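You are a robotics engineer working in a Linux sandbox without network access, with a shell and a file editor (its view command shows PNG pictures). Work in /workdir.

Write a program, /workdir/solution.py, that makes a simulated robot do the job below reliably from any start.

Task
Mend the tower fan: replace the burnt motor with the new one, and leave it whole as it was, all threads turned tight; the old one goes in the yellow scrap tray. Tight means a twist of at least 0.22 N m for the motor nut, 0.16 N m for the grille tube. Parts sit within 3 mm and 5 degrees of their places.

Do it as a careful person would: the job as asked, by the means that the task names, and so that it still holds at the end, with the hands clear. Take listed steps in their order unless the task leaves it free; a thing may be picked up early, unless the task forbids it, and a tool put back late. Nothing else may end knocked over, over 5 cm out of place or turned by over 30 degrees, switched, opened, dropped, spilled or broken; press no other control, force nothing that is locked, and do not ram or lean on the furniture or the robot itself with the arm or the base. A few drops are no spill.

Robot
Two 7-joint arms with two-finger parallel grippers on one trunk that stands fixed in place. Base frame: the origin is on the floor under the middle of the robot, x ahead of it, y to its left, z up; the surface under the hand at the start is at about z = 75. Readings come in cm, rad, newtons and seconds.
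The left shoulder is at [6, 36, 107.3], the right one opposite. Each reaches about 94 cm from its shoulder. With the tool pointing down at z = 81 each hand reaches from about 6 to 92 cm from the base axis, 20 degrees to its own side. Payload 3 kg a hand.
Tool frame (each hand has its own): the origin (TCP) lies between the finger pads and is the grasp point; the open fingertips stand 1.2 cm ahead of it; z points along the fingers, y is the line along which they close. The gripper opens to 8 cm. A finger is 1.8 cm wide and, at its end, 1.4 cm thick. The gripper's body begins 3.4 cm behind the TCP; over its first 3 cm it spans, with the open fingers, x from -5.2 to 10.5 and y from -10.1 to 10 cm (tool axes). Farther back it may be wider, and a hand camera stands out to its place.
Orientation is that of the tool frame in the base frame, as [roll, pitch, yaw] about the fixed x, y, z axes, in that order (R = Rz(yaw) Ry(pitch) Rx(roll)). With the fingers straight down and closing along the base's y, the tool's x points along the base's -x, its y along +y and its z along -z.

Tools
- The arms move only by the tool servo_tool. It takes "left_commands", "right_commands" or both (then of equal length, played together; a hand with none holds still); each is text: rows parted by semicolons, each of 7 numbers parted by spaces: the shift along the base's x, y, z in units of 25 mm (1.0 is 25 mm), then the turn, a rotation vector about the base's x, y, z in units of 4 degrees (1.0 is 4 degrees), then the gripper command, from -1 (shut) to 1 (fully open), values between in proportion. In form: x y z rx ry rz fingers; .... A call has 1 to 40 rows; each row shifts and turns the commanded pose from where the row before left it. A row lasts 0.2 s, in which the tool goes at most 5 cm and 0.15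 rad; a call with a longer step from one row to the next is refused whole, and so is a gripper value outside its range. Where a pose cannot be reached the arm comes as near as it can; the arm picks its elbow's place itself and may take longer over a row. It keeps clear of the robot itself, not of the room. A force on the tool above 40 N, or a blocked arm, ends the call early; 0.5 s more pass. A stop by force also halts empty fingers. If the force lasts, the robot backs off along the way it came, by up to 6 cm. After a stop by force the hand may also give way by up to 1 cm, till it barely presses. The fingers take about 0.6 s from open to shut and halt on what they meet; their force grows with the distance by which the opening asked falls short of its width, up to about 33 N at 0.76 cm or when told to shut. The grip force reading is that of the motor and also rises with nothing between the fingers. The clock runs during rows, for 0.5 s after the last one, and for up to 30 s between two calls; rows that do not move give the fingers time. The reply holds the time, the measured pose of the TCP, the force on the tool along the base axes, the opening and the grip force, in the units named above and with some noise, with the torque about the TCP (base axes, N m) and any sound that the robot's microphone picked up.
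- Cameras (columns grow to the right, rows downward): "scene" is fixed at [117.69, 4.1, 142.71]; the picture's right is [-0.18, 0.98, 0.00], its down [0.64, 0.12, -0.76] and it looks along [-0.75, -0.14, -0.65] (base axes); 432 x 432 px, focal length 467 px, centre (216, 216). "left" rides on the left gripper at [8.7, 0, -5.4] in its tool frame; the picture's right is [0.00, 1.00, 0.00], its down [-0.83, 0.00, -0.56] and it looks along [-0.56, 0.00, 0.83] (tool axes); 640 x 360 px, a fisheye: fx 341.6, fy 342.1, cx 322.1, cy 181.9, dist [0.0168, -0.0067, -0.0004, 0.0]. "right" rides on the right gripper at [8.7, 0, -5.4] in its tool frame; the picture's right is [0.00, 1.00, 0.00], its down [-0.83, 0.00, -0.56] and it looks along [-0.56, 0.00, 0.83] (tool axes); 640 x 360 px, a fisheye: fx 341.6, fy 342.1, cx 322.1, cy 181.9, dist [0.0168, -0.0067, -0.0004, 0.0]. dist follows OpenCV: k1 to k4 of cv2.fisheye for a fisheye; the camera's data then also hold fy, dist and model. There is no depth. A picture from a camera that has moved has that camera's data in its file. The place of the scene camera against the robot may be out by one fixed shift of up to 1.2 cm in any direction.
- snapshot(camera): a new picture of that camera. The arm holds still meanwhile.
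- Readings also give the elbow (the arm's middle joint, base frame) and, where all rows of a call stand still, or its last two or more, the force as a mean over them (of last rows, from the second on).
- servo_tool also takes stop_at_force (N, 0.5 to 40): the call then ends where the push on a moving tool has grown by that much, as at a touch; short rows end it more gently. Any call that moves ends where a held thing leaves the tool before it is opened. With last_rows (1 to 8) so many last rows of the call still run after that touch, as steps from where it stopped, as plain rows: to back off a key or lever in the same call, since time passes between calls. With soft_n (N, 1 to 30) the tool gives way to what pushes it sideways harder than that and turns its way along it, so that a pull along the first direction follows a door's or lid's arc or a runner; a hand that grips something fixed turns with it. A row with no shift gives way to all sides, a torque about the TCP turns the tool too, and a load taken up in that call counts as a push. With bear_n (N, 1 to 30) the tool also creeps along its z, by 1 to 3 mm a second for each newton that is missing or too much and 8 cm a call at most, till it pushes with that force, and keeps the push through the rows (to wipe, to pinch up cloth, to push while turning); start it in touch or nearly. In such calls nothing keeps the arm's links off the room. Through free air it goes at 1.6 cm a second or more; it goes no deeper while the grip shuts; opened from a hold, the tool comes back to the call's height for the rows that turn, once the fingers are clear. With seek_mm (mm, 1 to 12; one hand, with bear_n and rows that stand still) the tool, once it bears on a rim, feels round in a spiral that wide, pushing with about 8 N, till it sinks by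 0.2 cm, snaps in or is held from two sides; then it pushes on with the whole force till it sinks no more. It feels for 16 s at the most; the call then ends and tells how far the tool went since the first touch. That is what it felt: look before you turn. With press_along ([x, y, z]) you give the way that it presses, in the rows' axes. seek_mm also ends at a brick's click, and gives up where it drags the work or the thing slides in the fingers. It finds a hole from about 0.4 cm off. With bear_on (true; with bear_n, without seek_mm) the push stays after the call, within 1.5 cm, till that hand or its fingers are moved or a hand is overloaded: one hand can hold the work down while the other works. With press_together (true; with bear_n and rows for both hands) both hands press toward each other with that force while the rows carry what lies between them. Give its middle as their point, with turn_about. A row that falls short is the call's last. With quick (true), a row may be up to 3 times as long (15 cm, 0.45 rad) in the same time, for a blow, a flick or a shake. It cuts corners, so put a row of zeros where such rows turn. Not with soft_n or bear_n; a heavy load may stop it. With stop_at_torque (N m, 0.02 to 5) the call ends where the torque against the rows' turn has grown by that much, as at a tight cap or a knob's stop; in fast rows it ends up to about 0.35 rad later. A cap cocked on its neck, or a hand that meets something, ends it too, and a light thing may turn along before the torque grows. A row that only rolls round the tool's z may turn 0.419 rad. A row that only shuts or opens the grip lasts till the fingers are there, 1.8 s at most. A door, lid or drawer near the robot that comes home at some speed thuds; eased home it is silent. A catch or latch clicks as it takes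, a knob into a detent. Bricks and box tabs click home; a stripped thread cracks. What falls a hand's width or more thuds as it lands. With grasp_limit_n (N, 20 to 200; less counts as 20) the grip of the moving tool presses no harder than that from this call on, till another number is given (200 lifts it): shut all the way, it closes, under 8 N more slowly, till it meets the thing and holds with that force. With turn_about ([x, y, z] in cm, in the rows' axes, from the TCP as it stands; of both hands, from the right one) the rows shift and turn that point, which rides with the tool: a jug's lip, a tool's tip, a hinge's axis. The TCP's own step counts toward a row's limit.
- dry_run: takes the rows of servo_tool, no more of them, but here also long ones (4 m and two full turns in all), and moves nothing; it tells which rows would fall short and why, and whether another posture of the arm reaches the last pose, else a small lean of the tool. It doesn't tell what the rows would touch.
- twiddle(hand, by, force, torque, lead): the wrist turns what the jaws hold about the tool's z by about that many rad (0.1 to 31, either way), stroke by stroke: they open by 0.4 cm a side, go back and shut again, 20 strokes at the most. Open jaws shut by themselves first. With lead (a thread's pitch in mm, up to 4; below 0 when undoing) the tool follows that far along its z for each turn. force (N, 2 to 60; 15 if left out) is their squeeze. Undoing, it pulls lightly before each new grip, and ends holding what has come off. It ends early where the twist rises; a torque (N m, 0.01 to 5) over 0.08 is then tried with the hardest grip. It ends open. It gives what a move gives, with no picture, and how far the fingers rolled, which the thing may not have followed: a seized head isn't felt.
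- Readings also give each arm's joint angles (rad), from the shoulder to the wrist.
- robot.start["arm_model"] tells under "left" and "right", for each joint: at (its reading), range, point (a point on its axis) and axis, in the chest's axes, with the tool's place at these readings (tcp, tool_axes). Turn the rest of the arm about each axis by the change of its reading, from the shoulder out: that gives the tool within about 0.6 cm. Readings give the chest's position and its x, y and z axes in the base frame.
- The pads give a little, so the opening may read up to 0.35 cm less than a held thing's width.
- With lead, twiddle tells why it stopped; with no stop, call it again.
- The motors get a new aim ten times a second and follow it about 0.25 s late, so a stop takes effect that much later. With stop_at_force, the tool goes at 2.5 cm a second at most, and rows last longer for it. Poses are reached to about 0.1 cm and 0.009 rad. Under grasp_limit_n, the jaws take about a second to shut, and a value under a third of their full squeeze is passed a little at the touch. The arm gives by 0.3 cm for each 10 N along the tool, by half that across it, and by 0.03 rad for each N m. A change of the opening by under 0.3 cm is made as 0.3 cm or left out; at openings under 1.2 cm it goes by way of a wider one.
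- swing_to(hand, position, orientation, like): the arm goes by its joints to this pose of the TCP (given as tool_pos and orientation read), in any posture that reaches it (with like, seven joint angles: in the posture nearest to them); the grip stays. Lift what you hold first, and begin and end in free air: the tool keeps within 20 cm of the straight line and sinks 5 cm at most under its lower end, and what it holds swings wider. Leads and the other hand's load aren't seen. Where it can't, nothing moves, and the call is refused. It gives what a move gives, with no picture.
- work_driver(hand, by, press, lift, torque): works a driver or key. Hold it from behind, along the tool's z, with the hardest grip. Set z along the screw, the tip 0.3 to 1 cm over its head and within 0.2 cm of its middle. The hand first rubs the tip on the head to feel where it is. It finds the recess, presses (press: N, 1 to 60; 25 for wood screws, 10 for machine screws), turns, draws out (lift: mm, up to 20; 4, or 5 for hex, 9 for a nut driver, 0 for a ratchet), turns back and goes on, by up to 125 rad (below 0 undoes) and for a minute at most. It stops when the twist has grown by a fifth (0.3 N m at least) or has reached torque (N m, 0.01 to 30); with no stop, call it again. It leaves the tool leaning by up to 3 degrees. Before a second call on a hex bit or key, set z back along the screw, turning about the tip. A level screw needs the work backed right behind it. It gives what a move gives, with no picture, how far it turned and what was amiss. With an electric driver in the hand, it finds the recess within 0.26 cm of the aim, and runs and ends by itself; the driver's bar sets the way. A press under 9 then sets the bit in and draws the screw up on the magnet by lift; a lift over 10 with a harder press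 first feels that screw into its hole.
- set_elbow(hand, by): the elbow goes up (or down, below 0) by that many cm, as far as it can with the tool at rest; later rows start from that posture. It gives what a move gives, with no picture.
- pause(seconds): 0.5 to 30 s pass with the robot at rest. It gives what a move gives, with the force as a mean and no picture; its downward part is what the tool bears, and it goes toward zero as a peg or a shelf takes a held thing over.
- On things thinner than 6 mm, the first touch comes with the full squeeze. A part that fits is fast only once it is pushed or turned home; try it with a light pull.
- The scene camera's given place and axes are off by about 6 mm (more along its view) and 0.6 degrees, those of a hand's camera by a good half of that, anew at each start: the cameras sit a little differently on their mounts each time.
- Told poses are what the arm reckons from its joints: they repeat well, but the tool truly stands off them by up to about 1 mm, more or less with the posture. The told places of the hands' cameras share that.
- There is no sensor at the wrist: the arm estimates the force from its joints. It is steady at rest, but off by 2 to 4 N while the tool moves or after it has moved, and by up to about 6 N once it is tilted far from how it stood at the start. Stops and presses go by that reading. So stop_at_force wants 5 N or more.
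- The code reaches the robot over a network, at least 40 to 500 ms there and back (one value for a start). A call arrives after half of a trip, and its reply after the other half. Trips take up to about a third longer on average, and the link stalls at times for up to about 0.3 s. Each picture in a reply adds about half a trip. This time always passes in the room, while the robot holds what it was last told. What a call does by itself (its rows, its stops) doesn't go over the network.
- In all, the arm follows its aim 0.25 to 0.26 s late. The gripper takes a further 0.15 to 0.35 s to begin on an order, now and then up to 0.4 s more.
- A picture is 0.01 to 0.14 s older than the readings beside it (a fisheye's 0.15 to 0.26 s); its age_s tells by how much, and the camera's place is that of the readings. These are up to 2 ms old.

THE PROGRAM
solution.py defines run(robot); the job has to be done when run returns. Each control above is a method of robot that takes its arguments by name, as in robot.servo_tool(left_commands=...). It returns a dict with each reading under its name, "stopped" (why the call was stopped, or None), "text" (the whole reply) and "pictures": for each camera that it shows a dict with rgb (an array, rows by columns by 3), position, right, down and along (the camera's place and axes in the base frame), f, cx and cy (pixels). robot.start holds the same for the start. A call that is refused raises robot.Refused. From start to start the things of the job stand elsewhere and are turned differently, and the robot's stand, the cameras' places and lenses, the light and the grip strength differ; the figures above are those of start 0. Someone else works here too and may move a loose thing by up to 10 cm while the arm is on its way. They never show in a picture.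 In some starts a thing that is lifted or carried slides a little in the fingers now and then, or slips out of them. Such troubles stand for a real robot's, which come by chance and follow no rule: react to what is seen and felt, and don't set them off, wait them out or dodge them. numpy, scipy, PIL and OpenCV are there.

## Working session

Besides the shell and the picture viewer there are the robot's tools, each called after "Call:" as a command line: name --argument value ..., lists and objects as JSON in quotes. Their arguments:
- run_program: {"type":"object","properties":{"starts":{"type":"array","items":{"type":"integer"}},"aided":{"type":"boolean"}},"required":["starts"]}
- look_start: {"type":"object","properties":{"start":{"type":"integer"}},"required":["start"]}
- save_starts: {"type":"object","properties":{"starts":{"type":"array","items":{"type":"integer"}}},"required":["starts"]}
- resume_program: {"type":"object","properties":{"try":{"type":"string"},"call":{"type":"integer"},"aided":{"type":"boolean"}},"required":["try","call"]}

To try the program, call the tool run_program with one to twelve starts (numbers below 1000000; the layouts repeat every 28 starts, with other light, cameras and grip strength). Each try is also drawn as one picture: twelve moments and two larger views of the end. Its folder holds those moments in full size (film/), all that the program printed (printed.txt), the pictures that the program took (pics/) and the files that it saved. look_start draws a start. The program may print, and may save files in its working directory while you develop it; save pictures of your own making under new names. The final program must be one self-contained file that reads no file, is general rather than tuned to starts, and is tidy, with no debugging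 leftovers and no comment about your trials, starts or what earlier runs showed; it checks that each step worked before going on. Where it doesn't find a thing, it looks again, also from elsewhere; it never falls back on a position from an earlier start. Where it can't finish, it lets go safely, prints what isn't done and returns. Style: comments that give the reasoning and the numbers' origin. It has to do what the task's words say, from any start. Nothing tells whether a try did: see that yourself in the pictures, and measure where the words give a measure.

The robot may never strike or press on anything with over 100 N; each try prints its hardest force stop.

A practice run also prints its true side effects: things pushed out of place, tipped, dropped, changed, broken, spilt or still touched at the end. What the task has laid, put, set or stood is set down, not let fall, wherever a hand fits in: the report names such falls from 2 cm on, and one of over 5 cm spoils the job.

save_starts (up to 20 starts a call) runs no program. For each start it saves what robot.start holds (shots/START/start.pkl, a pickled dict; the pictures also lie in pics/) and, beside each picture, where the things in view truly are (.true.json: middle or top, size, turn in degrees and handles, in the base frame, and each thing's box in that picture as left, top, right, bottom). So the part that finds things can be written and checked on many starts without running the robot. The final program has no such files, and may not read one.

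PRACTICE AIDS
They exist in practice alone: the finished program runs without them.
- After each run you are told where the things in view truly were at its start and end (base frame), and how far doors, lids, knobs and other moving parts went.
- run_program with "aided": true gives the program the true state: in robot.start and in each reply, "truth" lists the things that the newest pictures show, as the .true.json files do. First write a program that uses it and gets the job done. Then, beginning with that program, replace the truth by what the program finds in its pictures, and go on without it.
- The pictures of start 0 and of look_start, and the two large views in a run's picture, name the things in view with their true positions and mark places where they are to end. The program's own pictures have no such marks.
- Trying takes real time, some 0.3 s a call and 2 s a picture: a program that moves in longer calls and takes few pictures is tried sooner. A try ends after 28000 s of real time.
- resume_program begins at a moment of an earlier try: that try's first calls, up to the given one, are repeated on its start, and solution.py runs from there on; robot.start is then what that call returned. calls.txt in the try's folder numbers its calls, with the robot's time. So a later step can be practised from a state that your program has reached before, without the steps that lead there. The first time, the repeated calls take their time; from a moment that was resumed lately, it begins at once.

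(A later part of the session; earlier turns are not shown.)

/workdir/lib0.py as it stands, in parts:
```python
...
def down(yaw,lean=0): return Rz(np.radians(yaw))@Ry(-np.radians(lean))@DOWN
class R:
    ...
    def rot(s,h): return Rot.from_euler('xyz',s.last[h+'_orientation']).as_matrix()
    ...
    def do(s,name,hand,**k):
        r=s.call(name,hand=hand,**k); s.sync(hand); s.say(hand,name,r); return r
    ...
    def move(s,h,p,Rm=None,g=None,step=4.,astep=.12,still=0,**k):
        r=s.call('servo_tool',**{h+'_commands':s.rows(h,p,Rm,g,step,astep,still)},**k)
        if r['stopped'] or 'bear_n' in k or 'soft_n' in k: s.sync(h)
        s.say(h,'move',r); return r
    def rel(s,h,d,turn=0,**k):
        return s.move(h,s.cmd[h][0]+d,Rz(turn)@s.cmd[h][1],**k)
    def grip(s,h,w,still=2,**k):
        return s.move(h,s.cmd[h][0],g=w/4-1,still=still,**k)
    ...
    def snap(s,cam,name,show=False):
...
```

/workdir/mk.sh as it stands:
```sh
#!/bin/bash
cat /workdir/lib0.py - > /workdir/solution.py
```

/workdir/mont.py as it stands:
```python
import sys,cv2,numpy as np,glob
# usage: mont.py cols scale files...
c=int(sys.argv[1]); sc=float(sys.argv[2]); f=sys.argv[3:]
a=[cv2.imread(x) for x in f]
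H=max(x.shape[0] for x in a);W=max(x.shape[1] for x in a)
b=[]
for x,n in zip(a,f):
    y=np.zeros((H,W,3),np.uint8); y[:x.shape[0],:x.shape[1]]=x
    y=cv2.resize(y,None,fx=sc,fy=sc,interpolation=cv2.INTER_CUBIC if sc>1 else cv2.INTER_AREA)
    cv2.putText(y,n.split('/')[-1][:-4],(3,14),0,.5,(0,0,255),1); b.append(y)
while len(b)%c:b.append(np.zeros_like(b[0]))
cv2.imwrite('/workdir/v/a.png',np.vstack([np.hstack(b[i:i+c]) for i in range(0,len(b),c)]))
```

Call:
resume_program --try "011_start1" --call 47 --aided true

```text
start 1: the program ran to its end; ended at 263 s after 23 calls; force stops 0; side effects: tf nut is still touched; picture: runs/012_start1/film.png
truly, at the start (base frame, cm): tower fan base middle [74.3, 4.8, 77.0], turned -137.0 degrees; new motor middle [68.3, 20.1, 77.4], turned -168.0 degrees; blower drum middle [74.3, 4.8, 86.5], turned -137.0 degrees; grille tube middle [74.3, 4.8, 84.2], turned -137.0 degrees; top cap middle [74.3, 4.8, 91.5], turned -137.0 degrees; yellow scrap tray top [54.6, 0.3, 75.4], turned -122.0 degrees; yellow scrap tray middle [54.6, 0.3, 76.7], turned -122.0 degrees
truly, at the end (base frame, cm): tower fan base middle [74.1, 4.6, 77.0], turned -110.0 degrees; new motor middle [68.3, 20.1, 77.4], turned -168.0 degrees; blower drum middle [66.1, -7.9, 80.1], turned -126.0 degrees; motor nut middle [74.1, 4.7, 80.8], turned -90.0 degrees; grille tube middle [83.0, 20.5, 81.6], turned 58.0 degrees; top cap middle [83.0, 20.5, 88.9], turned 75.0 degrees; burnt motor middle [74.1, 4.6, 80.0], turned -110.0 degrees; yellow scrap tray top [54.6, 0.3, 75.4], turned -122.0 degrees; yellow scrap tray middle [54.6, 0.3, 76.7], turned -122.0 degrees; tower fan leaflet middle [98.9, -9.5, 88.3], turned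 -128.0 degrees
.3, 4.5, 80.0] [2.4, 2.4, 4.8] -126.0 0 [77.6, 82.4]
149.5 move l [74.23, 4.45, 83.92] yaw -20 F [-0.5, -1.1, -1.6] T [-0.08, -0.09, 0.08] w 6.41 0.1 
151.2 move l [74.21, 4.48, 80.39] yaw -20 F [-0.9, -1.1, -0.8] T [0.05, -0.13, 0.17] w 6.01 0.1 
153.3 move l [74.21, 4.53, 80.42] yaw -20 F [-2.4, 1.7, -0.7] T [0.02, -0.26, 0.23] w 4.3 33.2 
155.3 move l [74.22, 4.51, 80.42] yaw -20 F [-9.2, 3.7, 15.3] T [0.38, -0.06, 0.19] w 4.3 32.9 
157.1 move l [74.23, 4.46, 80.41] yaw -3 F [-9.6, 5.2, 16.5] T [0.33, 0.06, -0.03] w 4.3 33.2 
       base [74.3, 4.4, 77.0] y-126.0 t0; new motor [68.3, 20.1, 77.4] y-168.0 t0; blower drum [66.1, -7.9, 80.1] y-126.0 t0; motor nut [74.3, 4.4, 79.6] y-109.0 t0; grille tube [83.0, 20.5, 81.6] y58.0 t0; top cap [83.0, 20.5, 88.9] y75.0 t0; burnt motor [74.3, 4.4, 80.0] y-126.0 t0
159.1 move l [74.24, 4.42, 80.42] yaw 14 F [-8.7, 3.3, 16.3] T [0.35, 0.05, 0.02] w 4.3 33.1 
       base [74.3, 4.4, 77.0] y-126.0 t0; new motor [68.3, 20.1, 77.4] y-168.0 t0; blower drum [66.1, -7.9, 80.1] y-126.0 t0; motor nut [74.3, 4.4, 79.6] y-91.0 t0; grille tube [83.0, 20.5, 81.6] y58.0 t0; top cap [83.0, 20.5, 88.9] y75.0 t0; burnt motor [74.3, 4.4, 80.0] y-126.0 t0
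194.8 twiddle l [74.18, 4.78, 80.64] yaw 15 F [-0.4, -0.6, -0.2] T [0.03, -0.14, 0.23] w 6.52 0.1 fingers rolled: -6.283|strokes: 3
       base [74.1, 4.7, 77.0] y-115.0 t0; new motor [68.3, 20.1, 77.4] y-168.0 t0; blower drum [66.1, -7.9, 80.1] y-126.0 t0; motor nut [74.1, 4.7, 79.8] y-91.0 t0; grille tube [83.0, 20.5, 81.6] y58.0 t0; top cap [83.0, 20.5, 88.9] y75.0 t0; burnt motor [74.1, 4.7, 80.0] y-115.0 t0
229.5 twiddle l [74.16, 4.86, 80.92] yaw 15 F [0.6, 0.0, -1.1] T [-0.04, -0.05, 0.17] w 6.52 0.1 fingers rolled: -6.283|strokes: 3
       base [74.0, 4.8, 77.0] y-112.0 t0; new motor [68.3, 20.1, 77.4] y-168.0 t0; blower drum [66.1, -7.9, 80.1] y-126.0 t0; motor nut [74.0, 4.8, 80.0] y-91.0 t0; grille tube [83.0, 20.5, 81.6] y58.0 t0; top cap [83.0, 20.5, 88.9] y75.0 t0; burnt motor [74.1, 4.8, 80.0] y-112.0 t0
262.3 twiddle l [74.24, 4.8, 81.75] yaw 15 F [-1.0, -0.7, -1.5] T [-0.05, -0.09, 0.12] w 4.32 33.1 fingers rolled: -6.283|strokes: 3|stopped: it has come off its thread and is still held
       base [74.1, 4.6, 77.0] y-110.0 t0; new motor [68.3, 20.1, 77.4] y-168.0 t0; blower drum [66.1, -7.9, 80.1] y-126.0 t0; motor nut [74.1, 4.7, 80.8] y-90.0 t2; grille tube [83.0, 20.5, 81.6] y58.0 t0; top cap [83.0, 20.5, 88.9] y75.0 t0; burnt motor [74.1, 4.6, 80.0] y-110.0 t0
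```

```bash
cd /workdir; d=$(ls -d runs/* | tail -1); echo $d; cut -c1-330 $d/printed.txt | sed -n 7,28p; tail -3 $d/calls.txt
```

```text
runs/012_start1
      burnt motor [74.3, 4.5, 80.0] [2.4, 2.4, 4.8] -126.0 0 [77.6, 82.4]
139.6 move l [66.03, -7.96, 94.01] yaw -0 F [0.1, -0.1, -1.9] T [-0.08, 0.1, 0.01] w 4.01 18.8 
141.2 move l [66.08, -7.99, 84.08] yaw -0 F [0.4, -1.3, 0.2] T [0.24, -0.08, -0.06] w 4.01 18.6 
143.9 move l [66.08, -7.97, 82.64] yaw -0 F [0.8, -1.5, 0.0] T [0.08, 0.03, -0.1] w 4.01 18.7 stopped in row 10 (left hand): the force on the tool changed by as much as was asked; the commanded pose now lies on the row's line, as far along as the tool got
145.5 move l [66.08, -7.97, 82.64] yaw -0 F [0.8, -1.6, -0.1] T [0.07, 0.04, -0.1] w 6.01 0.0 
146.8 move l [66.01, -7.99, 92.6] yaw -0 F [0.6, -0.5, -1.9] T [-0.05, -0.15, -0.03] w 6.01 0.0 
148.2 move l [74.2, 4.49, 91.95] yaw -20 F [-0.8, -0.8, 0.4] T [0.09, -0.13, -0.01] w 6.41 0.1 
      tower fan base [74.3, 4.5, 77.0] [10.4, 10.4, 4.0] -126.0 0 [75.0, 79.0]
      new motor [68.3, 20.1, 77.4] [2.4, 2.4, 4.8] -168.0 0 [75.0, 79.8]
      blower drum [66.1, -7.9, 80.1] [4.1, 4.1, 10.3] -126.0 0 [75.0, 85.3]
      motor nut [74.3, 4.5, 79.6] [4.5, 4.5, 3.2] -126.0 0 [78.0, 81.2]
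      grille tube [83.0, 20.5, 81.6] [5.7, 5.7, 13.2] 58.0 0 [75.0, 88.2]
      top cap [83.0, 20.5, 88.9] [5.8, 5.8, 2.9] 75.0 0 [87.4, 90.3]
      burnt motor [74.3, 4.5, 80.0] [2.4, 2.4, 4.8] -126.0 0 [77.6, 82.4]
149.5 move l [74.23, 4.45, 83.92] yaw -20 F [-0.5, -1.1, -1.6] T [-0.08, -0.09, 0.08] w 6.41 0.1 
151.2 move l [74.21, 4.48, 80.39] yaw -20 F [-0.9, -1.1, -0.8] T [0.05, -0.13, 0.17] w 6.01 0.1 
153.3 move l [74.21, 4.53, 80.42] yaw -20 F [-2.4, 1.7, -0.7] T [0.02, -0.26, 0.23] w 4.3 33.2 
155.3 move l [74.22, 4.51, 80.42] yaw -20 F [-9.2, 3.7, 15.3] T [0.38, -0.06, 0.19] w 4.3 32.9 
157.1 move l [74.23, 4.46, 80.41] yaw -3 F [-9.6, 5.2, 16.5] T [0.33, 0.06, -0.03] w 4.3 33.2 
       base [74.3, 4.4, 77.0] y-126.0 t0; new motor [68.3, 20.1, 77.4] y-168.0 t0; blower drum [66.1, -7.9, 80.1] y-126.0 t0; motor nut [74.3, 4.4, 79.6] y-109.0 t0; grille tube [83.0, 20.5, 81.6] y58.0 t0; top cap [83.0, 20.5, 88.9] y75.0 t0; burnt motor [74.3, 4.4, 80.0] y-126.0 t0
159.1 move l [74.24, 4.42, 80.42] yaw 14 F [-8.7, 3.3, 16.3] T [0.35, 0.05, 0.02] w 4.3 33.1 
       base [74.3, 4.4, 77.0] y-126.0 t0; new motor [68.3, 20.1, 77.4] y-168.0 t0; blower drum [66.1, -7.9, 80.1] y-126.0 t0; motor nut [74.3, 4.4, 79.6] y-91.0 t0; grille tube [83.0, 20.5, 81.6] y58.0 t0; top cap [83.0, 20.5, 88.9] y75.0 t0; burnt motor [74.3, 4.4, 80.0] y-126.0 t0
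68 229.6 s snapshot
69 262.3 s twiddle
70 262.4 s snapshot
```

```bash
cd /workdir; ./mk.sh <<'E'
def run(robot):
    s=R(robot)
    f=np.array(s.truth['tower fan base']['centre']); f[2]=0
    s.rel('left',[0,0,5],step=1)
    s.snap('left','i0',True)
    s.move('left',[76,14,87],down(0))
    s.move('left',[76,14,79],step=2)
    s.move('left',[76,14,76.5],step=.2,stop_at_force=5)
    s.grip('left',6)
    s.rel('left',[0,0,10])
    s.move('left',f+[0,0,87],down(-20),g=.3)
    s.snap('left','i1',True)
    s.move('left',f+[3,0,84],down(-20),g=.3)
    s.snap('left','i2')
    s.move('left',f+[0,0,84],down(-20),g=.3)
    s.move('left',f+[0,0,80.8],down(-20),g=.2,step=1)
    s.snap('left','i3')
    s.grip('left',0,grasp_limit_n=20)
    s.rel('left',[0,0,1],step=.1,still=3)
    s.snap('left','i4',True)
    s.rel('left',[0,0,3],step=.5,still=3)
    s.snap('left','i5',True)
E
```

```text
(no output)
```

Call:
resume_program --try "012_start1" --call 70 --aided true

```text
start 1: the program ran to its end; ended at 285 s after 19 calls; force stops 0; side effects: tf sleeve is still touched; picture: runs/013_start1/film.png
truly, at the start (base frame, cm): tower fan base middle [74.3, 4.8, 77.0], turned -137.0 degrees; new motor middle [68.3, 20.1, 77.4], turned -168.0 degrees; blower drum middle [74.3, 4.8, 86.5], turned -137.0 degrees; grille tube middle [74.3, 4.8, 84.2], turned -137.0 degrees; top cap middle [74.3, 4.8, 91.5], turned -137.0 degrees; yellow scrap tray top [54.6, 0.3, 75.4], turned -122.0 degrees; yellow scrap tray middle [54.6, 0.3, 76.7], turned -122.0 degrees
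truly, at the end (base frame, cm): tower fan base middle [74.1, 4.6, 77.0], turned -110.0 degrees; new motor middle [68.3, 20.1, 77.4], turned -168.0 degrees; motor sleeve middle [74.0, 4.5, 84.1], turned -110.0 degrees; blower drum middle [66.1, -7.9, 80.1], turned -126.0 degrees; motor nut middle [76.0, 13.9, 76.6], turned -105.0 degrees; grille tube middle [83.0, 20.5, 81.6], turned 58.0 degrees; top cap middle [83.0, 20.5, 88.9], turned 75.0 degrees; burnt motor middle [74.1, 4.6, 80.0], turned -107.0 degrees; yellow scrap tray top [54.6, 0.3, 75.4], turned -122.0 degrees; yellow scrap tray middle [54.6, 0.3, 76.7], turned -122.0 degrees; tower fan leaflet middle [98.9, -9.5, 88.3], turned -128.0 degrees
0.3, -1.7] T [-0.09, 0.24, 0.05] w 6.01 0.1 
273.3 move l [74.12, 4.58, 87.02] yaw -20 F [0.4, -0.9, -1.8] T [0.11, 0.21, 0.11] w 5.22 0.0 
      tower fan base [74.1, 4.6, 77.0] [10.4, 10.4, 4.0] -110.0 0 [75.0, 79.0]
      new motor [68.3, 20.1, 77.4] [2.4, 2.4, 4.8] -168.0 0 [75.0, 79.8]
      motor sleeve [74.1, 4.6, 80.1] [3.3, 3.3, 1.6] -109.0 0 [79.3, 80.9]
      blower drum [66.1, -7.9, 80.1] [4.1, 4.1, 10.3] -126.0 0 [75.0, 85.3]
      motor nut [76.0, 13.9, 76.6] [4.5, 4.5, 3.2] -105.0 0 [75.0, 78.2]
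      grille tube [83.0, 20.5, 81.6] [5.7, 5.7, 13.2] 58.0 0 [75.0, 88.2]
      top cap [83.0, 20.5, 88.9] [5.8, 5.8, 2.9] 75.0 0 [87.4, 90.3]
      burnt motor [74.1, 4.6, 80.0] [2.4, 2.4, 4.8] -108.0 0 [77.6, 82.4]
274.5 move l [77.08, 4.57, 84.0] yaw -20 F [-0.9, -1.2, 0.0] T [0.14, -0.39, 0.11] w 5.22 0.0 
275.6 move l [74.06, 4.59, 84.02] yaw -20 F [-0.5, -0.1, -0.5] T [-0.02, -0.03, 0.04] w 5.22 0.1 
277.1 move l [74.13, 4.61, 80.77] yaw -20 F [-0.8, 0.4, -0.2] T [0.09, -0.04, -0.01] w 4.82 0.1 
279.3 move l [74.14, 4.62, 80.78] yaw -20 F [-0.9, 0.6, -0.5] T [0.08, -0.02, -0.02] w 3.26 20.1 
282.5 move l [74.13, 4.56, 81.8] yaw -20 F [-1.3, 0.6, -2.7] T [-0.23, -0.12, 0.0] w 3.26 20.1 
      tower fan base [74.1, 4.6, 77.0] [10.4, 10.4, 4.0] -110.0 0 [75.0, 79.0]
      new motor [68.3, 20.1, 77.4] [2.4, 2.4, 4.8] -168.0 0 [75.0, 79.8]
      motor sleeve [74.1, 4.5, 81.2] [3.3, 3.3, 1.6] -110.0 2 [80.3, 82.0]
      blower drum [66.1, -7.9, 80.1] [4.1, 4.1, 10.3] -126.0 0 [75.0, 85.3]
      motor nut [76.0, 13.9, 76.6] [4.5, 4.5, 3.2] -105.0 0 [75.0, 78.2]
      grille tube [83.0, 20.5, 81.6] [5.7, 5.7, 13.2] 58.0 0 [75.0, 88.2]
      top cap [83.0, 20.5, 88.9] [5.8, 5.8, 2.9] 75.0 0 [87.4, 90.3]
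      burnt motor [74.1, 4.6, 80.0] [2.4, 2.4, 4.8] -107.0 1 [77.6, 82.5]
285.1 move l [74.09, 4.56, 84.79] yaw -20 F [-1.1, -0.8, -2.3] T [-0.1, -0.35, 0.1] w 3.26 20.3 
      tower fan base [74.1, 4.6, 77.0] [10.4, 10.4, 4.0] -110.0 0 [75.0, 79.0]
      new motor [68.3, 20.1, 77.4] [2.4, 2.4, 4.8] -168.0 0 [75.0, 79.8]
      motor sleeve [74.0, 4.5, 84.1] [3.3, 3.3, 1.6] -110.0 2 [83.3, 85.0]
      blower drum [66.1, -7.9, 80.1] [4.1, 4.1, 10.3] -126.0 0 [75.0, 85.3]
      motor nut [76.0, 13.9, 76.6] [4.5, 4.5, 3.2] -105.0 0 [75.0, 78.2]
      grille tube [83.0, 20.5, 81.6] [5.7, 5.7, 13.2] 58.0 0 [75.0, 88.2]
      top cap [83.0, 20.5, 88.9] [5.8, 5.8, 2.9] 75.0 0 [87.4, 90.3]
      burnt motor [74.1, 4.6, 80.0] [2.4, 2.4, 4.8] -107.0 0 [77.6, 82.4]
```

```bash
cd /workdir; d=$(ls -d runs/* | tail -1); echo $d; grep -v -E "drum|tube|top cap|new mot" $d/printed.txt | cut -c1-200 | head -20; tail -3 $d/calls.txt; python3 mont.py 2 1.2 $d/i{0,1,2,3,4,5}.png
```

```text
runs/013_start1
264.1 move l [74.23, 4.81, 86.78] yaw 15 F [-0.7, 0.5, -0.8] T [-0.24, -0.33, 0.1] w 4.32 32.9 
      tower fan base [74.1, 4.6, 77.0] [10.4, 10.4, 4.0] -110.0 0 [75.0, 79.0]
      motor sleeve [74.1, 4.6, 80.1] [3.3, 3.3, 1.6] -110.0 0 [79.3, 80.9]
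      motor nut [74.1, 4.7, 85.8] [4.5, 4.5, 3.2] -90.0 2 [84.1, 87.5]
      burnt motor [74.1, 4.6, 80.0] [2.4, 2.4, 4.8] -110.0 0 [77.6, 82.4]
265.5 move l [75.94, 13.91, 87.01] yaw -0 F [0.6, 0.5, -1.3] T [-0.12, -0.09, 0.17] w 4.32 32.8 
266.9 move l [76.06, 14.0, 79.01] yaw 0 F [-0.5, -0.7, -1.5] T [0.01, 0.08, 0.2] w 4.32 33.0 
269.3 move l [76.03, 13.98, 77.68] yaw 0 F [-0.9, -1.3, -0.2] T [0.14, -0.13, 0.15] w 4.32 32.9 stopped in row 9 (left hand): the force on the tool changed by as much as was asked; the commanded pose 
270.9 move l [76.03, 14.07, 77.71] yaw 0 F [-1.3, 1.4, -0.8] T [0.13, -0.14, 0.17] w 5.98 0.0 
272.1 move l [75.99, 13.97, 87.6] yaw 0 F [0.7, 0.3, -1.7] T [-0.09, 0.24, 0.05] w 6.01 0.1 
273.3 move l [74.12, 4.58, 87.02] yaw -20 F [0.4, -0.9, -1.8] T [0.11, 0.21, 0.11] w 5.22 0.0 
      tower fan base [74.1, 4.6, 77.0] [10.4, 10.4, 4.0] -110.0 0 [75.0, 79.0]
      motor sleeve [74.1, 4.6, 80.1] [3.3, 3.3, 1.6] -109.0 0 [79.3, 80.9]
      motor nut [76.0, 13.9, 76.6] [4.5, 4.5, 3.2] -105.0 0 [75.0, 78.2]
      burnt motor [74.1, 4.6, 80.0] [2.4, 2.4, 4.8] -108.0 0 [77.6, 82.4]
274.5 move l [77.08, 4.57, 84.0] yaw -20 F [-0.9, -1.2, 0.0] T [0.14, -0.39, 0.11] w 5.22 0.0 
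275.6 move l [74.06, 4.59, 84.02] yaw -20 F [-0.5, -0.1, -0.5] T [-0.02, -0.03, 0.04] w 5.22 0.1 
277.1 move l [74.13, 4.61, 80.77] yaw -20 F [-0.8, 0.4, -0.2] T [0.09, -0.04, -0.01] w 4.82 0.1 
279.3 move l [74.14, 4.62, 80.78] yaw -20 F [-0.9, 0.6, -0.5] T [0.08, -0.02, -0.02] w 3.26 20.1 
282.5 move l [74.13, 4.56, 81.8] yaw -20 F [-1.3, 0.6, -2.7] T [-0.23, -0.12, 0.0] w 3.26 20.1 
87 282.6 s snapshot
88 285.1 s servo_tool
89 285.2 s snapshot
```

View /workdir/v/a.png

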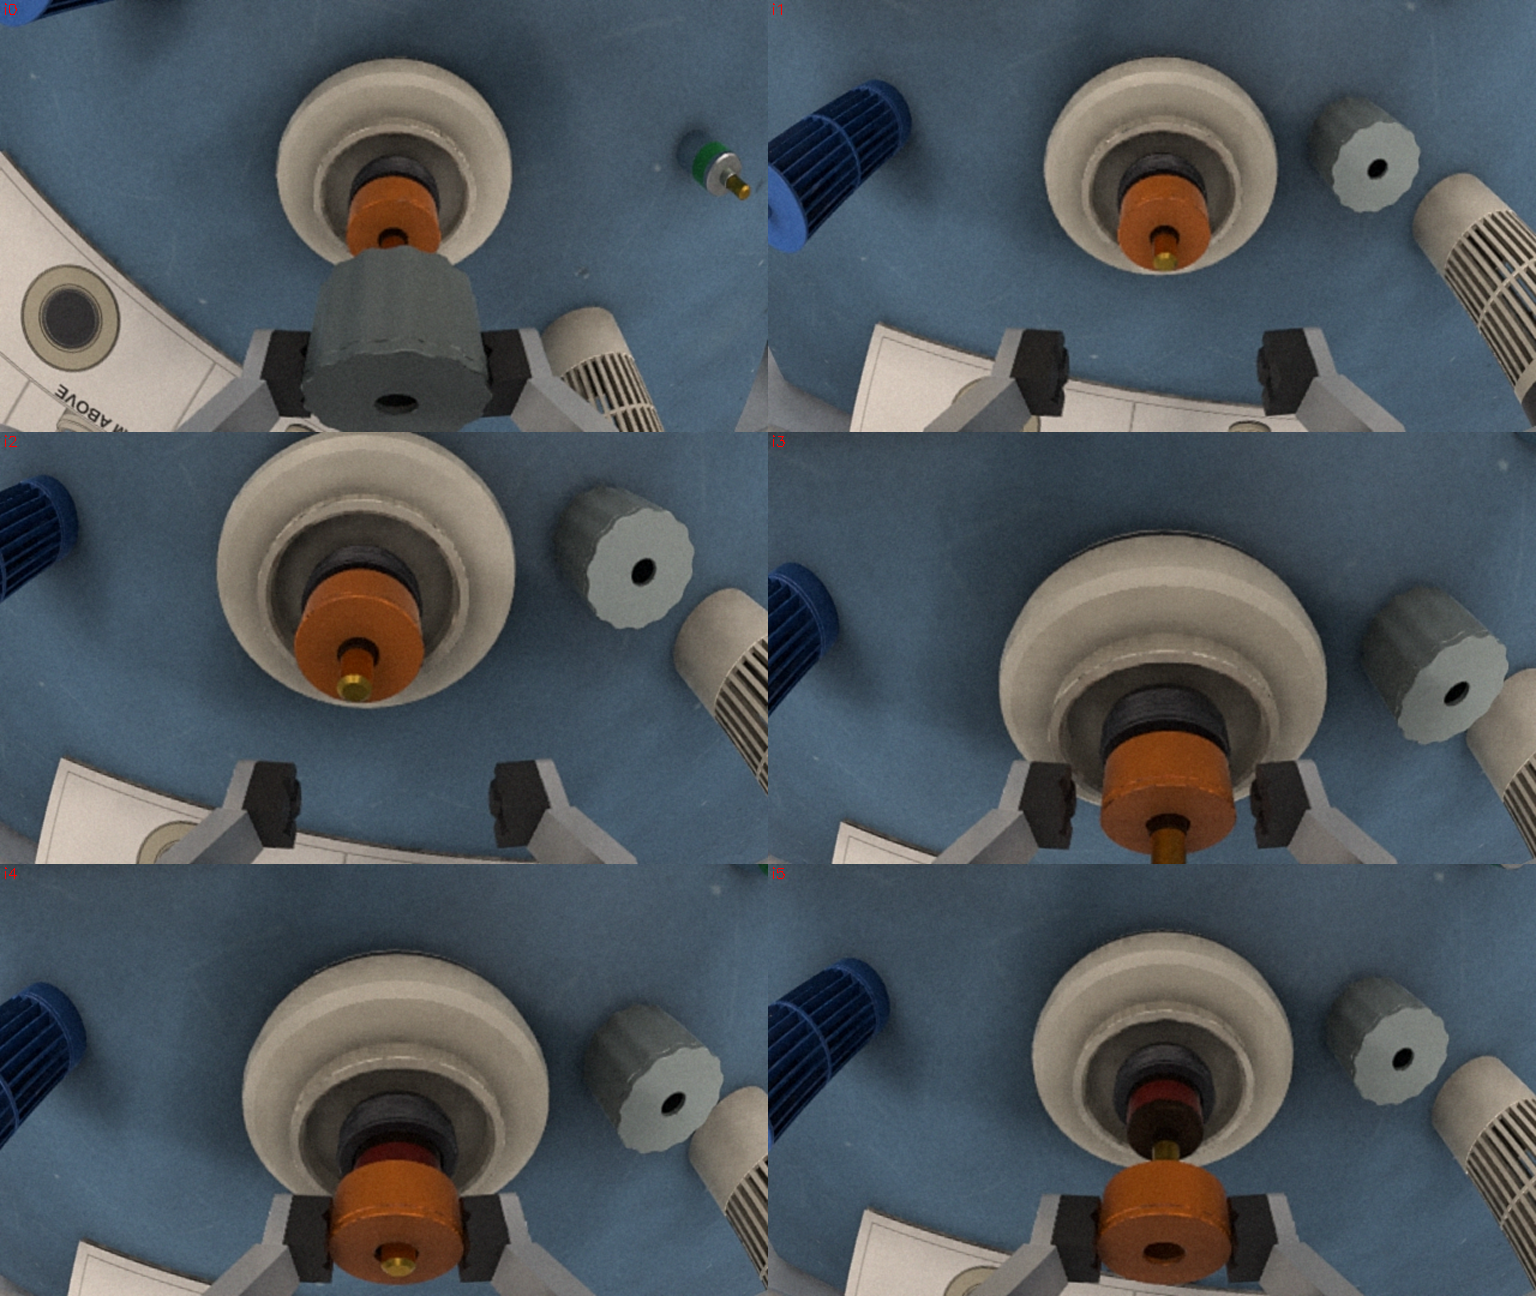

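```bash
cd /workdir; cat >> lib0.py <<'E'
def tr(s,*names,name='x',cam='left'):
    r=s.snap(cam,name)
    print('      ','; '.join('%s %s y%s t%s'%(t['name'].replace('tower fan ',''),t.get('centre'),t['yaw'],t.get('tilt')) for t in r.get('truth') or [] if any(n in t['name'] for n in names)))
E
./mk.sh <<'E'
def run(robot):
    s=R(robot)
    f=np.array([74.1,4.6,0])
    s.move('left',[64,10,87],down(0))
    s.move('left',[64,10,78],step=2)
    s.move('left',[64,10,76.0],step=.2,stop_at_force=5)
    s.grip('left',5)
    s.rel('left',[0,0,10])
    s.move('left',f+[0,0,86],down(-20),g=.1)
    tr(s,'sleeve','burnt',name='j0')
    s.move('left',f+[0,0,80.5],down(-20),step=1)
    s.snap('left','j1')
    s.grip('left',0)
    s.rel('left',[0,0,1],step=.1,still=3)
    tr(s,'base','burnt',name='j2')
    s.rel('left',[0,0,5],step=1)
    tr(s,'base','burnt',name='j3')
    s.move('left',[54.6,.3,88],down(-20))
    s.move('left',[54.6,.3,80],step=2)
    s.move('left',[54.6,.3,77],step=.2,stop_at_force=5)
    s.grip('left',4.4)
    s.rel('left',[0,0,10])
    s.move('left',[68.3,20.1,88],down(0))
    s.move('left',[68.3,20.1,83],down(0))
    tr(s,'burnt','new',name='j4')
    s.move('left',[68.3,20.1,77.9],down(0),step=1)
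    s.grip('left',0)
    s.rel('left',[0,0,10])
    s.move('left',f+[0,0,85],down(-20))
    tr(s,'base','new',name='j5')
    s.move('left',f+[0,0,80],step=.2,stop_at_force=5)
    tr(s,'base','new',name='j6')
    s.grip('left',4.4)
    s.rel('left',[0,0,6])
    tr(s,'base','new',name='j7')
E
```

```text
(no output)
```

Call:
resume_program --try "013_start1" --call 89 --aided true

```text
start 1: the program ran to its end; ended at 332 s after 32 calls; force stops 0; side effects: none; picture: runs/014_start1/film.png
truly, at the start (base frame, cm): tower fan base middle [74.3, 4.8, 77.0], turned -137.0 degrees; new motor middle [68.3, 20.1, 77.4], turned -168.0 degrees; blower drum middle [74.3, 4.8, 86.5], turned -137.0 degrees; grille tube middle [74.3, 4.8, 84.2], turned -137.0 degrees; top cap middle [74.3, 4.8, 91.5], turned -137.0 degrees; yellow scrap tray top [54.6, 0.3, 75.4], turned -122.0 degrees; yellow scrap tray middle [54.6, 0.3, 76.7], turned -122.0 degrees
truly, at the end (base frame, cm): tower fan base middle [74.1, 4.6, 77.0], turned -110.0 degrees; new motor middle [74.1, 4.6, 80.0], turned 170.0 degrees; motor sleeve middle [64.0, 10.0, 75.8], turned -89.0 degrees; blower drum middle [66.1, -7.9, 80.1], turned -126.0 degrees; motor nut middle [76.0, 13.9, 76.6], turned -105.0 degrees; grille tube middle [83.0, 20.5, 81.6], turned 58.0 degrees; top cap middle [83.0, 20.5, 88.9], turned 75.0 degrees; burnt motor middle [54.5, 0.3, 77.8], turned -107.0 degrees; yellow scrap tray top [54.6, 0.3, 75.4], turned -122.0 degrees; yellow scrap tray middle [54.6, 0.3, 76.7], turned -122.0 degrees; tower fan leaflet middle [98.9, -9.5, 88.3], turned -128.0 degrees
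.8 move l [74.09, 4.66, 80.5] yaw -20 F [-0.4, -0.8, 0.0] T [-0.03, -0.02, 0.01] w 4.36 0.0 
301.0 move l [74.08, 4.68, 80.47] yaw -20 F [0.1, -0.8, -0.5] T [0.0, 0.14, -0.11] w 2.38 19.2 
304.2 move l [74.09, 4.69, 81.46] yaw -20 F [-1.2, -1.2, -1.9] T [0.07, 0.07, -0.04] w 2.38 19.5 
       base [74.1, 4.6, 77.0] y-110.0 t0; burnt motor [74.1, 4.6, 81.0] y-107.0 t0
306.0 move l [74.04, 4.62, 86.49] yaw -20 F [1.0, 0.0, -2.2] T [-0.08, -0.12, -0.09] w 2.38 19.2 
       base [74.1, 4.6, 77.0] y-110.0 t0; burnt motor [74.0, 4.6, 86.0] y-107.0 t0
308.0 move l [54.51, 0.43, 87.99] yaw -20 F [0.8, 0.6, -2.1] T [-0.07, 0.26, -0.09] w 2.38 19.5 
309.4 move l [54.51, 0.35, 79.97] yaw -20 F [-0.7, -0.6, -1.7] T [-0.05, 0.01, 0.21] w 2.38 19.0 
312.1 move l [54.56, 0.35, 78.26] yaw -20 F [-0.9, 0.2, 1.1] T [-0.03, -0.08, 0.05] w 2.38 19.4 stopped in row 10 (left hand): the force on the tool changed by as much as was asked; the commanded pose now lies on the row's line, as far along as the tool got
313.7 move l [54.56, 0.35, 78.26] yaw -20 F [-1.0, 0.3, 0.9] T [0.0, -0.07, 0.06] w 4.37 0.0 
315.0 move l [54.55, 0.38, 88.22] yaw -20 F [0.1, -2.3, -2.9] T [0.16, 0.03, 0.13] w 4.37 0.1 
317.0 move l [68.3, 20.05, 88.0] yaw 0 F [-0.3, 0.6, -2.4] T [-0.03, -0.06, 0.14] w 4.37 0.1 
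318.0 move l [68.3, 20.07, 83.0] yaw 0 F [-0.7, -0.3, -1.1] T [-0.04, -0.11, 0.17] w 4.37 0.1 
       new motor [68.3, 20.1, 77.4] y-168.0 t0
320.0 move l [68.33, 20.07, 77.9] yaw 0 F [-1.1, 0.4, -0.2] T [0.09, -0.07, 0.05] w 4.37 0.1 
322.0 move l [68.34, 20.08, 77.9] yaw 0 F [-0.9, 0.5, -0.3] T [0.08, -0.08, 0.05] w 2.36 20.5 
323.2 move l [68.27, 20.1, 87.81] yaw 0 F [-0.2, 0.9, -2.6] T [-0.29, 0.0, 0.12] w 2.36 19.4 
324.9 move l [74.13, 4.58, 84.99] yaw -20 F [-0.2, -0.9, -1.7] T [0.21, 0.06, 0.07] w 2.36 19.8 
       base [74.1, 4.6, 77.0] y-110.0 t0; new motor [74.1, 4.5, 84.4] y172.0 t0
329.4 move l [74.13, 4.63, 81.71] yaw -20 F [-0.4, -0.3, -0.9] T [0.18, 0.1, 0.16] w 2.36 19.8 stopped in row 19 (left hand): the force on the tool changed by as much as was asked; the commanded pose now lies on the row's line, as far along as the tool got
       base [74.1, 4.6, 77.0] y-110.0 t0; new motor [74.1, 4.6, 81.2] y172.0 t0
331.2 move l [74.13, 4.56, 81.69] yaw -20 F [-0.3, -0.2, -0.8] T [0.01, -0.02, 0.13] w 4.36 0.0 
332.2 move l [74.04, 4.57, 87.61] yaw -20 F [-0.8, -0.3, -1.9] T [-0.15, -0.1, 0.03] w 4.36 0.0 
       base [74.1, 4.6, 77.0] y-110.0 t0; new motor [74.1, 4.6, 80.0] y170.0 t0
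```

```bash
cd /workdir; d=$(ls -d runs/* | tail -1); echo $d; cat $d/printed.txt | cut -c1-150 | head -18; tail -1 $d/calls.txt; python3 mont.py 3 .9 $d/j{0,2,3,4,5,7}.png
```

```text
runs/014_start1
287.2 move l [64.01, 9.96, 86.99] yaw 0 F [0.4, -0.5, -1.4] T [-0.11, 0.07, 0.15] w 3.26 20.0 
289.6 move l [64.02, 9.98, 78.04] yaw 0 F [0.6, 0.0, -1.6] T [-0.07, 0.19, 0.16] w 3.26 19.9 
292.3 move l [64.02, 10.01, 76.48] yaw 0 F [-1.5, 0.4, -1.9] T [-0.19, -0.12, 0.06] w 3.26 20.1 stopped in row 10 (left hand): the force on the tool c
293.9 move l [64.02, 10.01, 76.47] yaw 0 F [-1.3, 0.3, -1.9] T [-0.2, -0.1, 0.07] w 4.97 0.0 
295.3 move l [63.94, 10.01, 86.49] yaw 0 F [-0.1, -1.1, -1.9] T [0.05, -0.05, -0.01] w 4.97 0.2 
296.6 move l [74.0, 4.62, 85.9] yaw -20 F [-0.7, -0.7, -2.3] T [0.12, 0.01, -0.06] w 4.36 0.1 
       motor sleeve [64.0, 10.0, 75.8] y-89.0 t0; burnt motor [74.1, 4.6, 80.0] y-107.0 t0
298.8 move l [74.09, 4.66, 80.5] yaw -20 F [-0.4, -0.8, 0.0] T [-0.03, -0.02, 0.01] w 4.36 0.0 
301.0 move l [74.08, 4.68, 80.47] yaw -20 F [0.1, -0.8, -0.5] T [0.0, 0.14, -0.11] w 2.38 19.2 
304.2 move l [74.09, 4.69, 81.46] yaw -20 F [-1.2, -1.2, -1.9] T [0.07, 0.07, -0.04] w 2.38 19.5 
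       base [74.1, 4.6, 77.0] y-110.0 t0; burnt motor [74.1, 4.6, 81.0] y-107.0 t0
306.0 move l [74.04, 4.62, 86.49] yaw -20 F [1.0, 0.0, -2.2] T [-0.08, -0.12, -0.09] w 2.38 19.2 
       base [74.1, 4.6, 77.0] y-110.0 t0; burnt motor [74.0, 4.6, 86.0] y-107.0 t0
308.0 move l [54.51, 0.43, 87.99] yaw -20 F [0.8, 0.6, -2.1] T [-0.07, 0.26, -0.09] w 2.38 19.5 
309.4 move l [54.51, 0.35, 79.97] yaw -20 F [-0.7, -0.6, -1.7] T [-0.05, 0.01, 0.21] w 2.38 19.0 
312.1 move l [54.56, 0.35, 78.26] yaw -20 F [-0.9, 0.2, 1.1] T [-0.03, -0.08, 0.05] w 2.38 19.4 stopped in row 10 (left hand): the force on the tool c
313.7 move l [54.56, 0.35, 78.26] yaw -20 F [-1.0, 0.3, 0.9] T [0.0, -0.07, 0.06] w 4.37 0.0 
315.0 move l [54.55, 0.38, 88.22] yaw -20 F [0.1, -2.3, -2.9] T [0.16, 0.03, 0.13] w 4.37 0.1 
121 332.4 s snapshot
```

View /workdir/v/a.png

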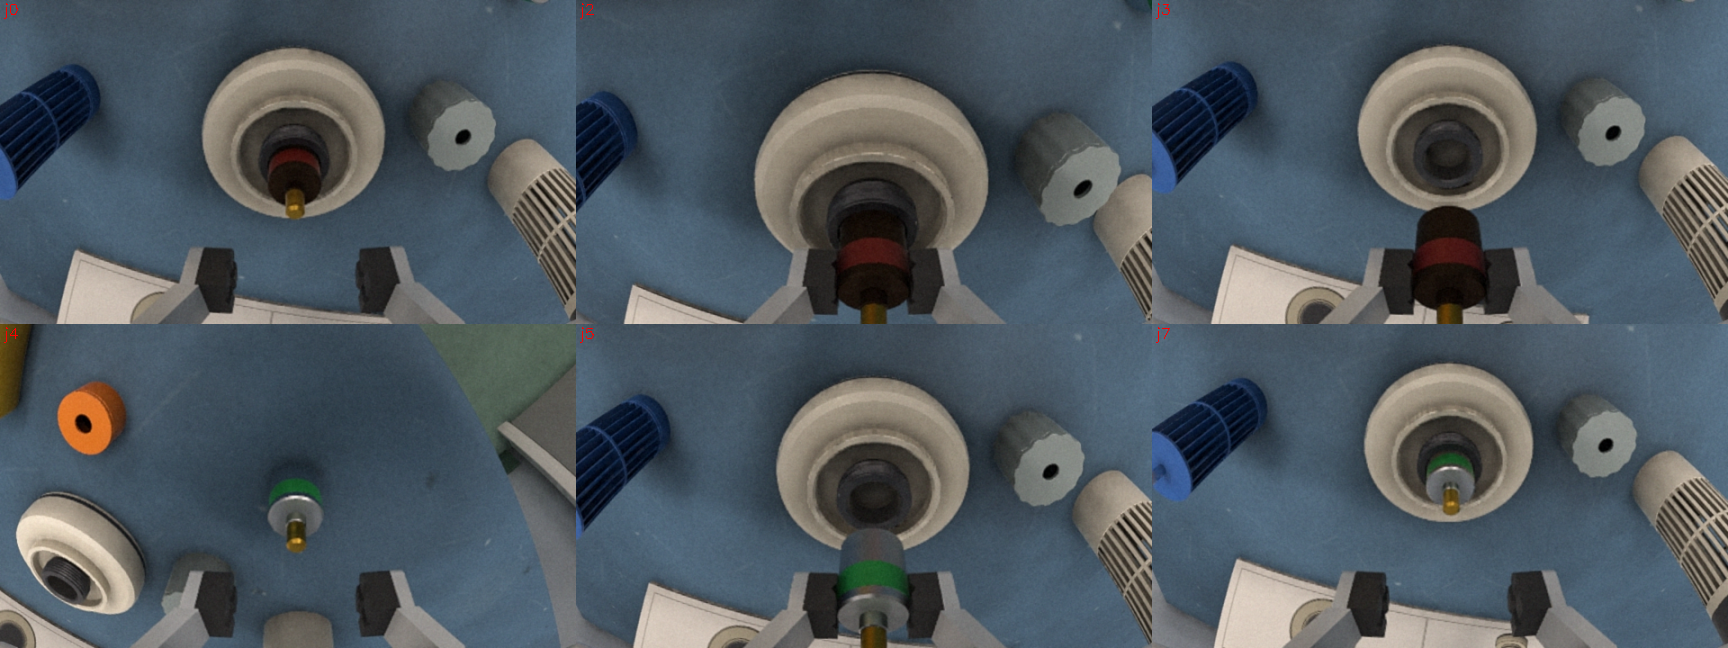

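```bash
cd /workdir; ./mk.sh <<'E'
def run(robot):
    s=R(robot)
    f=np.array([74.1,4.6,0])
    s.move('left',[64,10,87],down(0),g=.3)
    s.move('left',[64,10,76.5],step=2)
    s.grip('left',0)
    s.rel('left',[0,0,10])
    s.move('left',f+[0,0,85],down(-20))
    tr(s,'sleeve','base',name='k0')
    s.move('left',f+[0,0,80.4],step=.2,stop_at_force=5)
    tr(s,'sleeve','base',name='k1')
    s.grip('left',5)
    s.rel('left',[0,0,7])
    s.move('left',[76,13.9,87],down(0),g=.6)
    s.move('left',[76,13.9,77.5],step=2)
    s.grip('left',0,grasp_limit_n=200)
    s.rel('left',[0,0,10])
    s.move('left',f+[0,0,85.5],down(60))
    tr(s,'sleeve','base','nut',name='k2')
    s.move('left',f+[0,0,80.4],step=.2,stop_at_force=5)
    tr(s,'base','nut',name='k3')
    s.rel('left',[0,0,0],bear_n=6,still=6)
    tr(s,'base','nut',name='k4')
    for i in range(3):
        s.rel('left',[0,0,0],turn=-.8,astep=.1,bear_n=6)
        tr(s,'base','nut')
    for i in range(4):
        r=s.do('twiddle','left',by=6.28,force=40,lead=2,torque=.1)
        tr(s,'base','nut')
        if 'stopped' in r['text']: break
E
```

```text
(no output)
```

Call:
resume_program --try "014_start1" --call 121 --aided true

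```text
start 1: the program ran to its end; ended at 471 s after 32 calls; force stops 0; side effects: none; picture: runs/015_start1/film.png
truly, at the start (base frame, cm): tower fan base middle [74.3, 4.8, 77.0], turned -137.0 degrees; new motor middle [68.3, 20.1, 77.4], turned -168.0 degrees; blower drum middle [74.3, 4.8, 86.5], turned -137.0 degrees; grille tube middle [74.3, 4.8, 84.2], turned -137.0 degrees; top cap middle [74.3, 4.8, 91.5], turned -137.0 degrees; yellow scrap tray top [54.6, 0.3, 75.4], turned -122.0 degrees; yellow scrap tray middle [54.6, 0.3, 76.7], turned -122.0 degrees
truly, at the end (base frame, cm): tower fan base middle [74.3, 4.6, 77.0], turned -147.0 degrees; new motor middle [74.3, 4.5, 80.0], turned 132.0 degrees; blower drum middle [66.1, -7.9, 80.1], turned -126.0 degrees; motor nut middle [74.3, 4.6, 79.6], turned -96.0 degrees; grille tube middle [83.0, 20.5, 81.6], turned 58.0 degrees; top cap middle [83.0, 20.5, 88.9], turned 75.0 degrees; burnt motor middle [54.5, 0.3, 77.8], turned -107.0 degrees; yellow scrap tray top [54.6, 0.3, 75.4], turned -122.0 degrees; yellow scrap tray middle [54.6, 0.3, 76.7], turned -122.0 degrees; tower fan leaflet middle [98.9, -9.5, 88.3], turned -128.0 degrees
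.12, 4.67, 82.0] yaw -20 F [0.5, -0.3, -0.2] T [0.13, 0.05, 0.04] w 4.97 0.1 
347.3 move l [74.11, 4.66, 88.94] yaw -20 F [0.5, 0.4, -1.2] T [-0.11, 0.13, 0.04] w 4.97 0.1 
349.2 move l [76.04, 13.83, 87.02] yaw -0 F [-0.5, 0.7, -0.7] T [-0.14, -0.23, 0.0] w 6.35 0.0 
351.0 move l [76.21, 13.85, 78.53] yaw -0 F [-3.8, 4.9, 15.3] T [-0.82, 0.16, -0.08] w 6.3 0.0 
353.1 move l [76.05, 13.78, 77.69] yaw -0 F [0.0, 1.4, 3.7] T [-0.1, 0.19, -0.1] w 4.3 33.8 
355.1 move l [76.0, 13.89, 87.45] yaw -0 F [-1.2, -1.2, -1.9] T [0.11, -0.06, 0.06] w 4.3 33.4 
357.5 move l [74.16, 4.54, 85.51] yaw 60 F [0.0, 0.4, -1.0] T [-0.14, -0.04, 0.12] w 4.3 32.8 
       base [74.1, 4.6, 77.0] y-110.0 t0; motor sleeve [74.1, 4.6, 80.1] y-112.0 t0; motor nut [74.1, 4.3, 84.5] y-45.0 t0
362.3 move l [74.21, 4.58, 82.05] yaw 60 F [-1.1, -0.5, 0.3] T [0.09, -0.18, 0.08] w 4.3 32.4 stopped in row 20 (left hand): the force on the tool changed by as much as was asked; the commanded pose now lies on the row's line, as far along as the tool got
       base [74.1, 4.6, 77.0] y-110.0 t0; motor nut [74.1, 4.4, 81.0] y-45.0 t0
364.5 move l [74.12, 4.56, 81.62] yaw 60 F [-0.5, 0.1, 0.5] T [0.04, -0.03, 0.04] w 4.3 33.1 
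       base [74.1, 4.6, 77.0] y-110.0 t0; motor nut [74.0, 4.4, 80.6] y-45.0 t0
367.1 move l [74.24, 4.62, 81.26] yaw 14 F [0.6, 3.4, 6.6] T [-0.01, 0.19, 0.11] w 4.3 32.9 
       base [74.1, 4.5, 77.0] y-110.0 t0; motor nut [74.1, 4.5, 80.2] y-91.0 t0
369.4 move l [74.24, 4.51, 81.23] yaw -32 F [-0.3, 2.9, 9.0] T [-0.38, 0.16, 0.14] w 4.3 32.9 
       base [74.1, 4.5, 77.0] y-110.0 t0; motor nut [74.1, 4.5, 80.2] y-136.0 t0
371.8 move l [74.15, 4.44, 81.2] yaw -78 F [-1.7, 1.3, 5.9] T [-0.21, 0.17, 0.11] w 4.3 33.0 
       base [74.1, 4.5, 77.0] y-110.0 t0; motor nut [74.1, 4.5, 80.1] y177.0 t0
402.7 twiddle l [74.26, 4.5, 81.06] yaw -77 F [-0.1, 1.8, -0.7] T [-0.09, -0.06, 0.02] w 6.52 0.1 fingers rolled: 6.283|strokes: 4
       base [74.3, 4.4, 77.0] y-115.0 t0; motor nut [74.3, 4.4, 79.9] y177.0 t0
442.3 twiddle l [74.41, 4.56, 80.92] yaw -77 F [-0.5, 1.4, -1.5] T [-0.33, 0.03, -0.07] w 6.52 0.0 fingers rolled: 6.283|strokes: 6
       base [74.4, 4.4, 77.0] y-122.0 t0; motor nut [74.4, 4.4, 79.7] y178.0 t0
470.6 twiddle l [74.34, 4.58, 80.85] yaw -110 F [0.8, 0.4, -0.4] T [0.02, 0.05, -0.02] w 6.59 0.0 fingers rolled: 4.765|strokes: 4|stopped: the twist at the wrist rose to the torque asked for
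       base [74.3, 4.6, 77.0] y-147.0 t0; motor nut [74.3, 4.6, 79.6] y-96.0 t0
```

```bash
cd /workdir; d=$(ls -d runs/* | tail -1); echo $d; cat $d/printed.txt | cut -c1-170 | head -18; tail -16 $d/calls.txt | tr '\n' ';'
```

```text
runs/015_start1
333.6 move l [63.99, 10.06, 86.99] yaw -0 F [0.2, 0.6, -1.2] T [-0.38, 0.02, -0.05] w 5.17 0.0 
335.4 move l [63.97, 10.05, 76.55] yaw -0 F [-0.5, 0.5, -0.5] T [-0.09, -0.07, 0.08] w 5.17 0.0 
337.6 move l [63.95, 10.05, 76.53] yaw -0 F [-0.6, 0.4, -0.6] T [-0.07, -0.09, 0.09] w 3.26 20.0 
338.9 move l [64.0, 10.03, 86.45] yaw -0 F [0.3, 0.7, -1.7] T [-0.19, 0.08, 0.08] w 3.26 20.0 
340.1 move l [74.15, 4.66, 85.03] yaw -20 F [0.4, -0.4, -1.2] T [0.07, -0.07, 0.06] w 3.26 19.9 
       base [74.1, 4.6, 77.0] y-110.0 t0; motor sleeve [74.1, 4.5, 84.3] y-109.0 t0
344.4 move l [74.12, 4.67, 82.0] yaw -20 F [0.4, -0.2, -0.2] T [0.13, 0.03, 0.03] w 3.26 19.9 stopped in row 18 (left hand): the force on the tool changed by as much as w
       base [74.1, 4.6, 77.0] y-110.0 t0; motor sleeve [74.1, 4.6, 81.3] y-109.0 t1
346.2 move l [74.12, 4.67, 82.0] yaw -20 F [0.5, -0.3, -0.2] T [0.13, 0.05, 0.04] w 4.97 0.1 
347.3 move l [74.11, 4.66, 88.94] yaw -20 F [0.5, 0.4, -1.2] T [-0.11, 0.13, 0.04] w 4.97 0.1 
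349.2 move l [76.04, 13.83, 87.02] yaw -0 F [-0.5, 0.7, -0.7] T [-0.14, -0.23, 0.0] w 6.35 0.0 
351.0 move l [76.21, 13.85, 78.53] yaw -0 F [-3.8, 4.9, 15.3] T [-0.82, 0.16, -0.08] w 6.3 0.0 
353.1 move l [76.05, 13.78, 77.69] yaw -0 F [0.0, 1.4, 3.7] T [-0.1, 0.19, -0.1] w 4.3 33.8 
355.1 move l [76.0, 13.89, 87.45] yaw -0 F [-1.2, -1.2, -1.9] T [0.11, -0.06, 0.06] w 4.3 33.4 
357.5 move l [74.16, 4.54, 85.51] yaw 60 F [0.0, 0.4, -1.0] T [-0.14, -0.04, 0.12] w 4.3 32.8 
       base [74.1, 4.6, 77.0] y-110.0 t0; motor sleeve [74.1, 4.6, 80.1] y-112.0 t0; motor nut [74.1, 4.3, 84.5] y-45.0 t0
362.3 move l [74.21, 4.58, 82.05] yaw 60 F [-1.1, -0.5, 0.3] T [0.09, -0.18, 0.08] w 4.3 32.4 stopped in row 20 (left hand): the force on the tool changed by as much as w
       base [74.1, 4.6, 77.0] y-110.0 t0; motor nut [74.1, 4.4, 81.0] y-45.0 t0
138 362.3 s servo_tool;139 362.4 s snapshot;140 364.5 s servo_tool;141 364.6 s snapshot;142 367.1 s servo_tool;143 367.2 s snapshot;144 369.4 s servo_tool;145 369.5 s snapshot;146 371.8 s servo_tool;147 371.9 s snapshot;148 402.7 s twiddle;149 402.8 s snapshot;150 442.3 s twiddle;151 442.4 s snapshot;152 470.6 s twiddle;153 470.7 s snapshot;
```

```bash
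cd /workdir; ./mk.sh <<'E'
def yaws(s,*names):
    r=s.r.snapshot(camera='left')
    return {t['name'][-4:]:(t['yaw'],t['centre']) for t in r['truth'] if any(n in t['name'] for n in names)}
def run(robot):
    s=R(robot)
    s.move('left',[74.3,4.6,80.6],down(70),g=.6)
    s.grip('left',0,grasp_limit_n=200)
    s.rel('left',[0,0,0],bear_n=20,still=6)
    say=s.say; s.say=lambda *a:None
    for i in range(16):
        r=s.rel('left',[0,0,0],turn=-.12,astep=.04,bear_n=20,still=3)
        print(i,r['left_tool_pos'],'%.0f'%np.degrees(np.arctan2(-s.rot('left')[0,1],s.rot('left')[1,1])),r['left_ft_force'],r['left_ft_torque'],r.get('heard'),yaws(s,'base','nut'))
E
```

```text
(no output)
```

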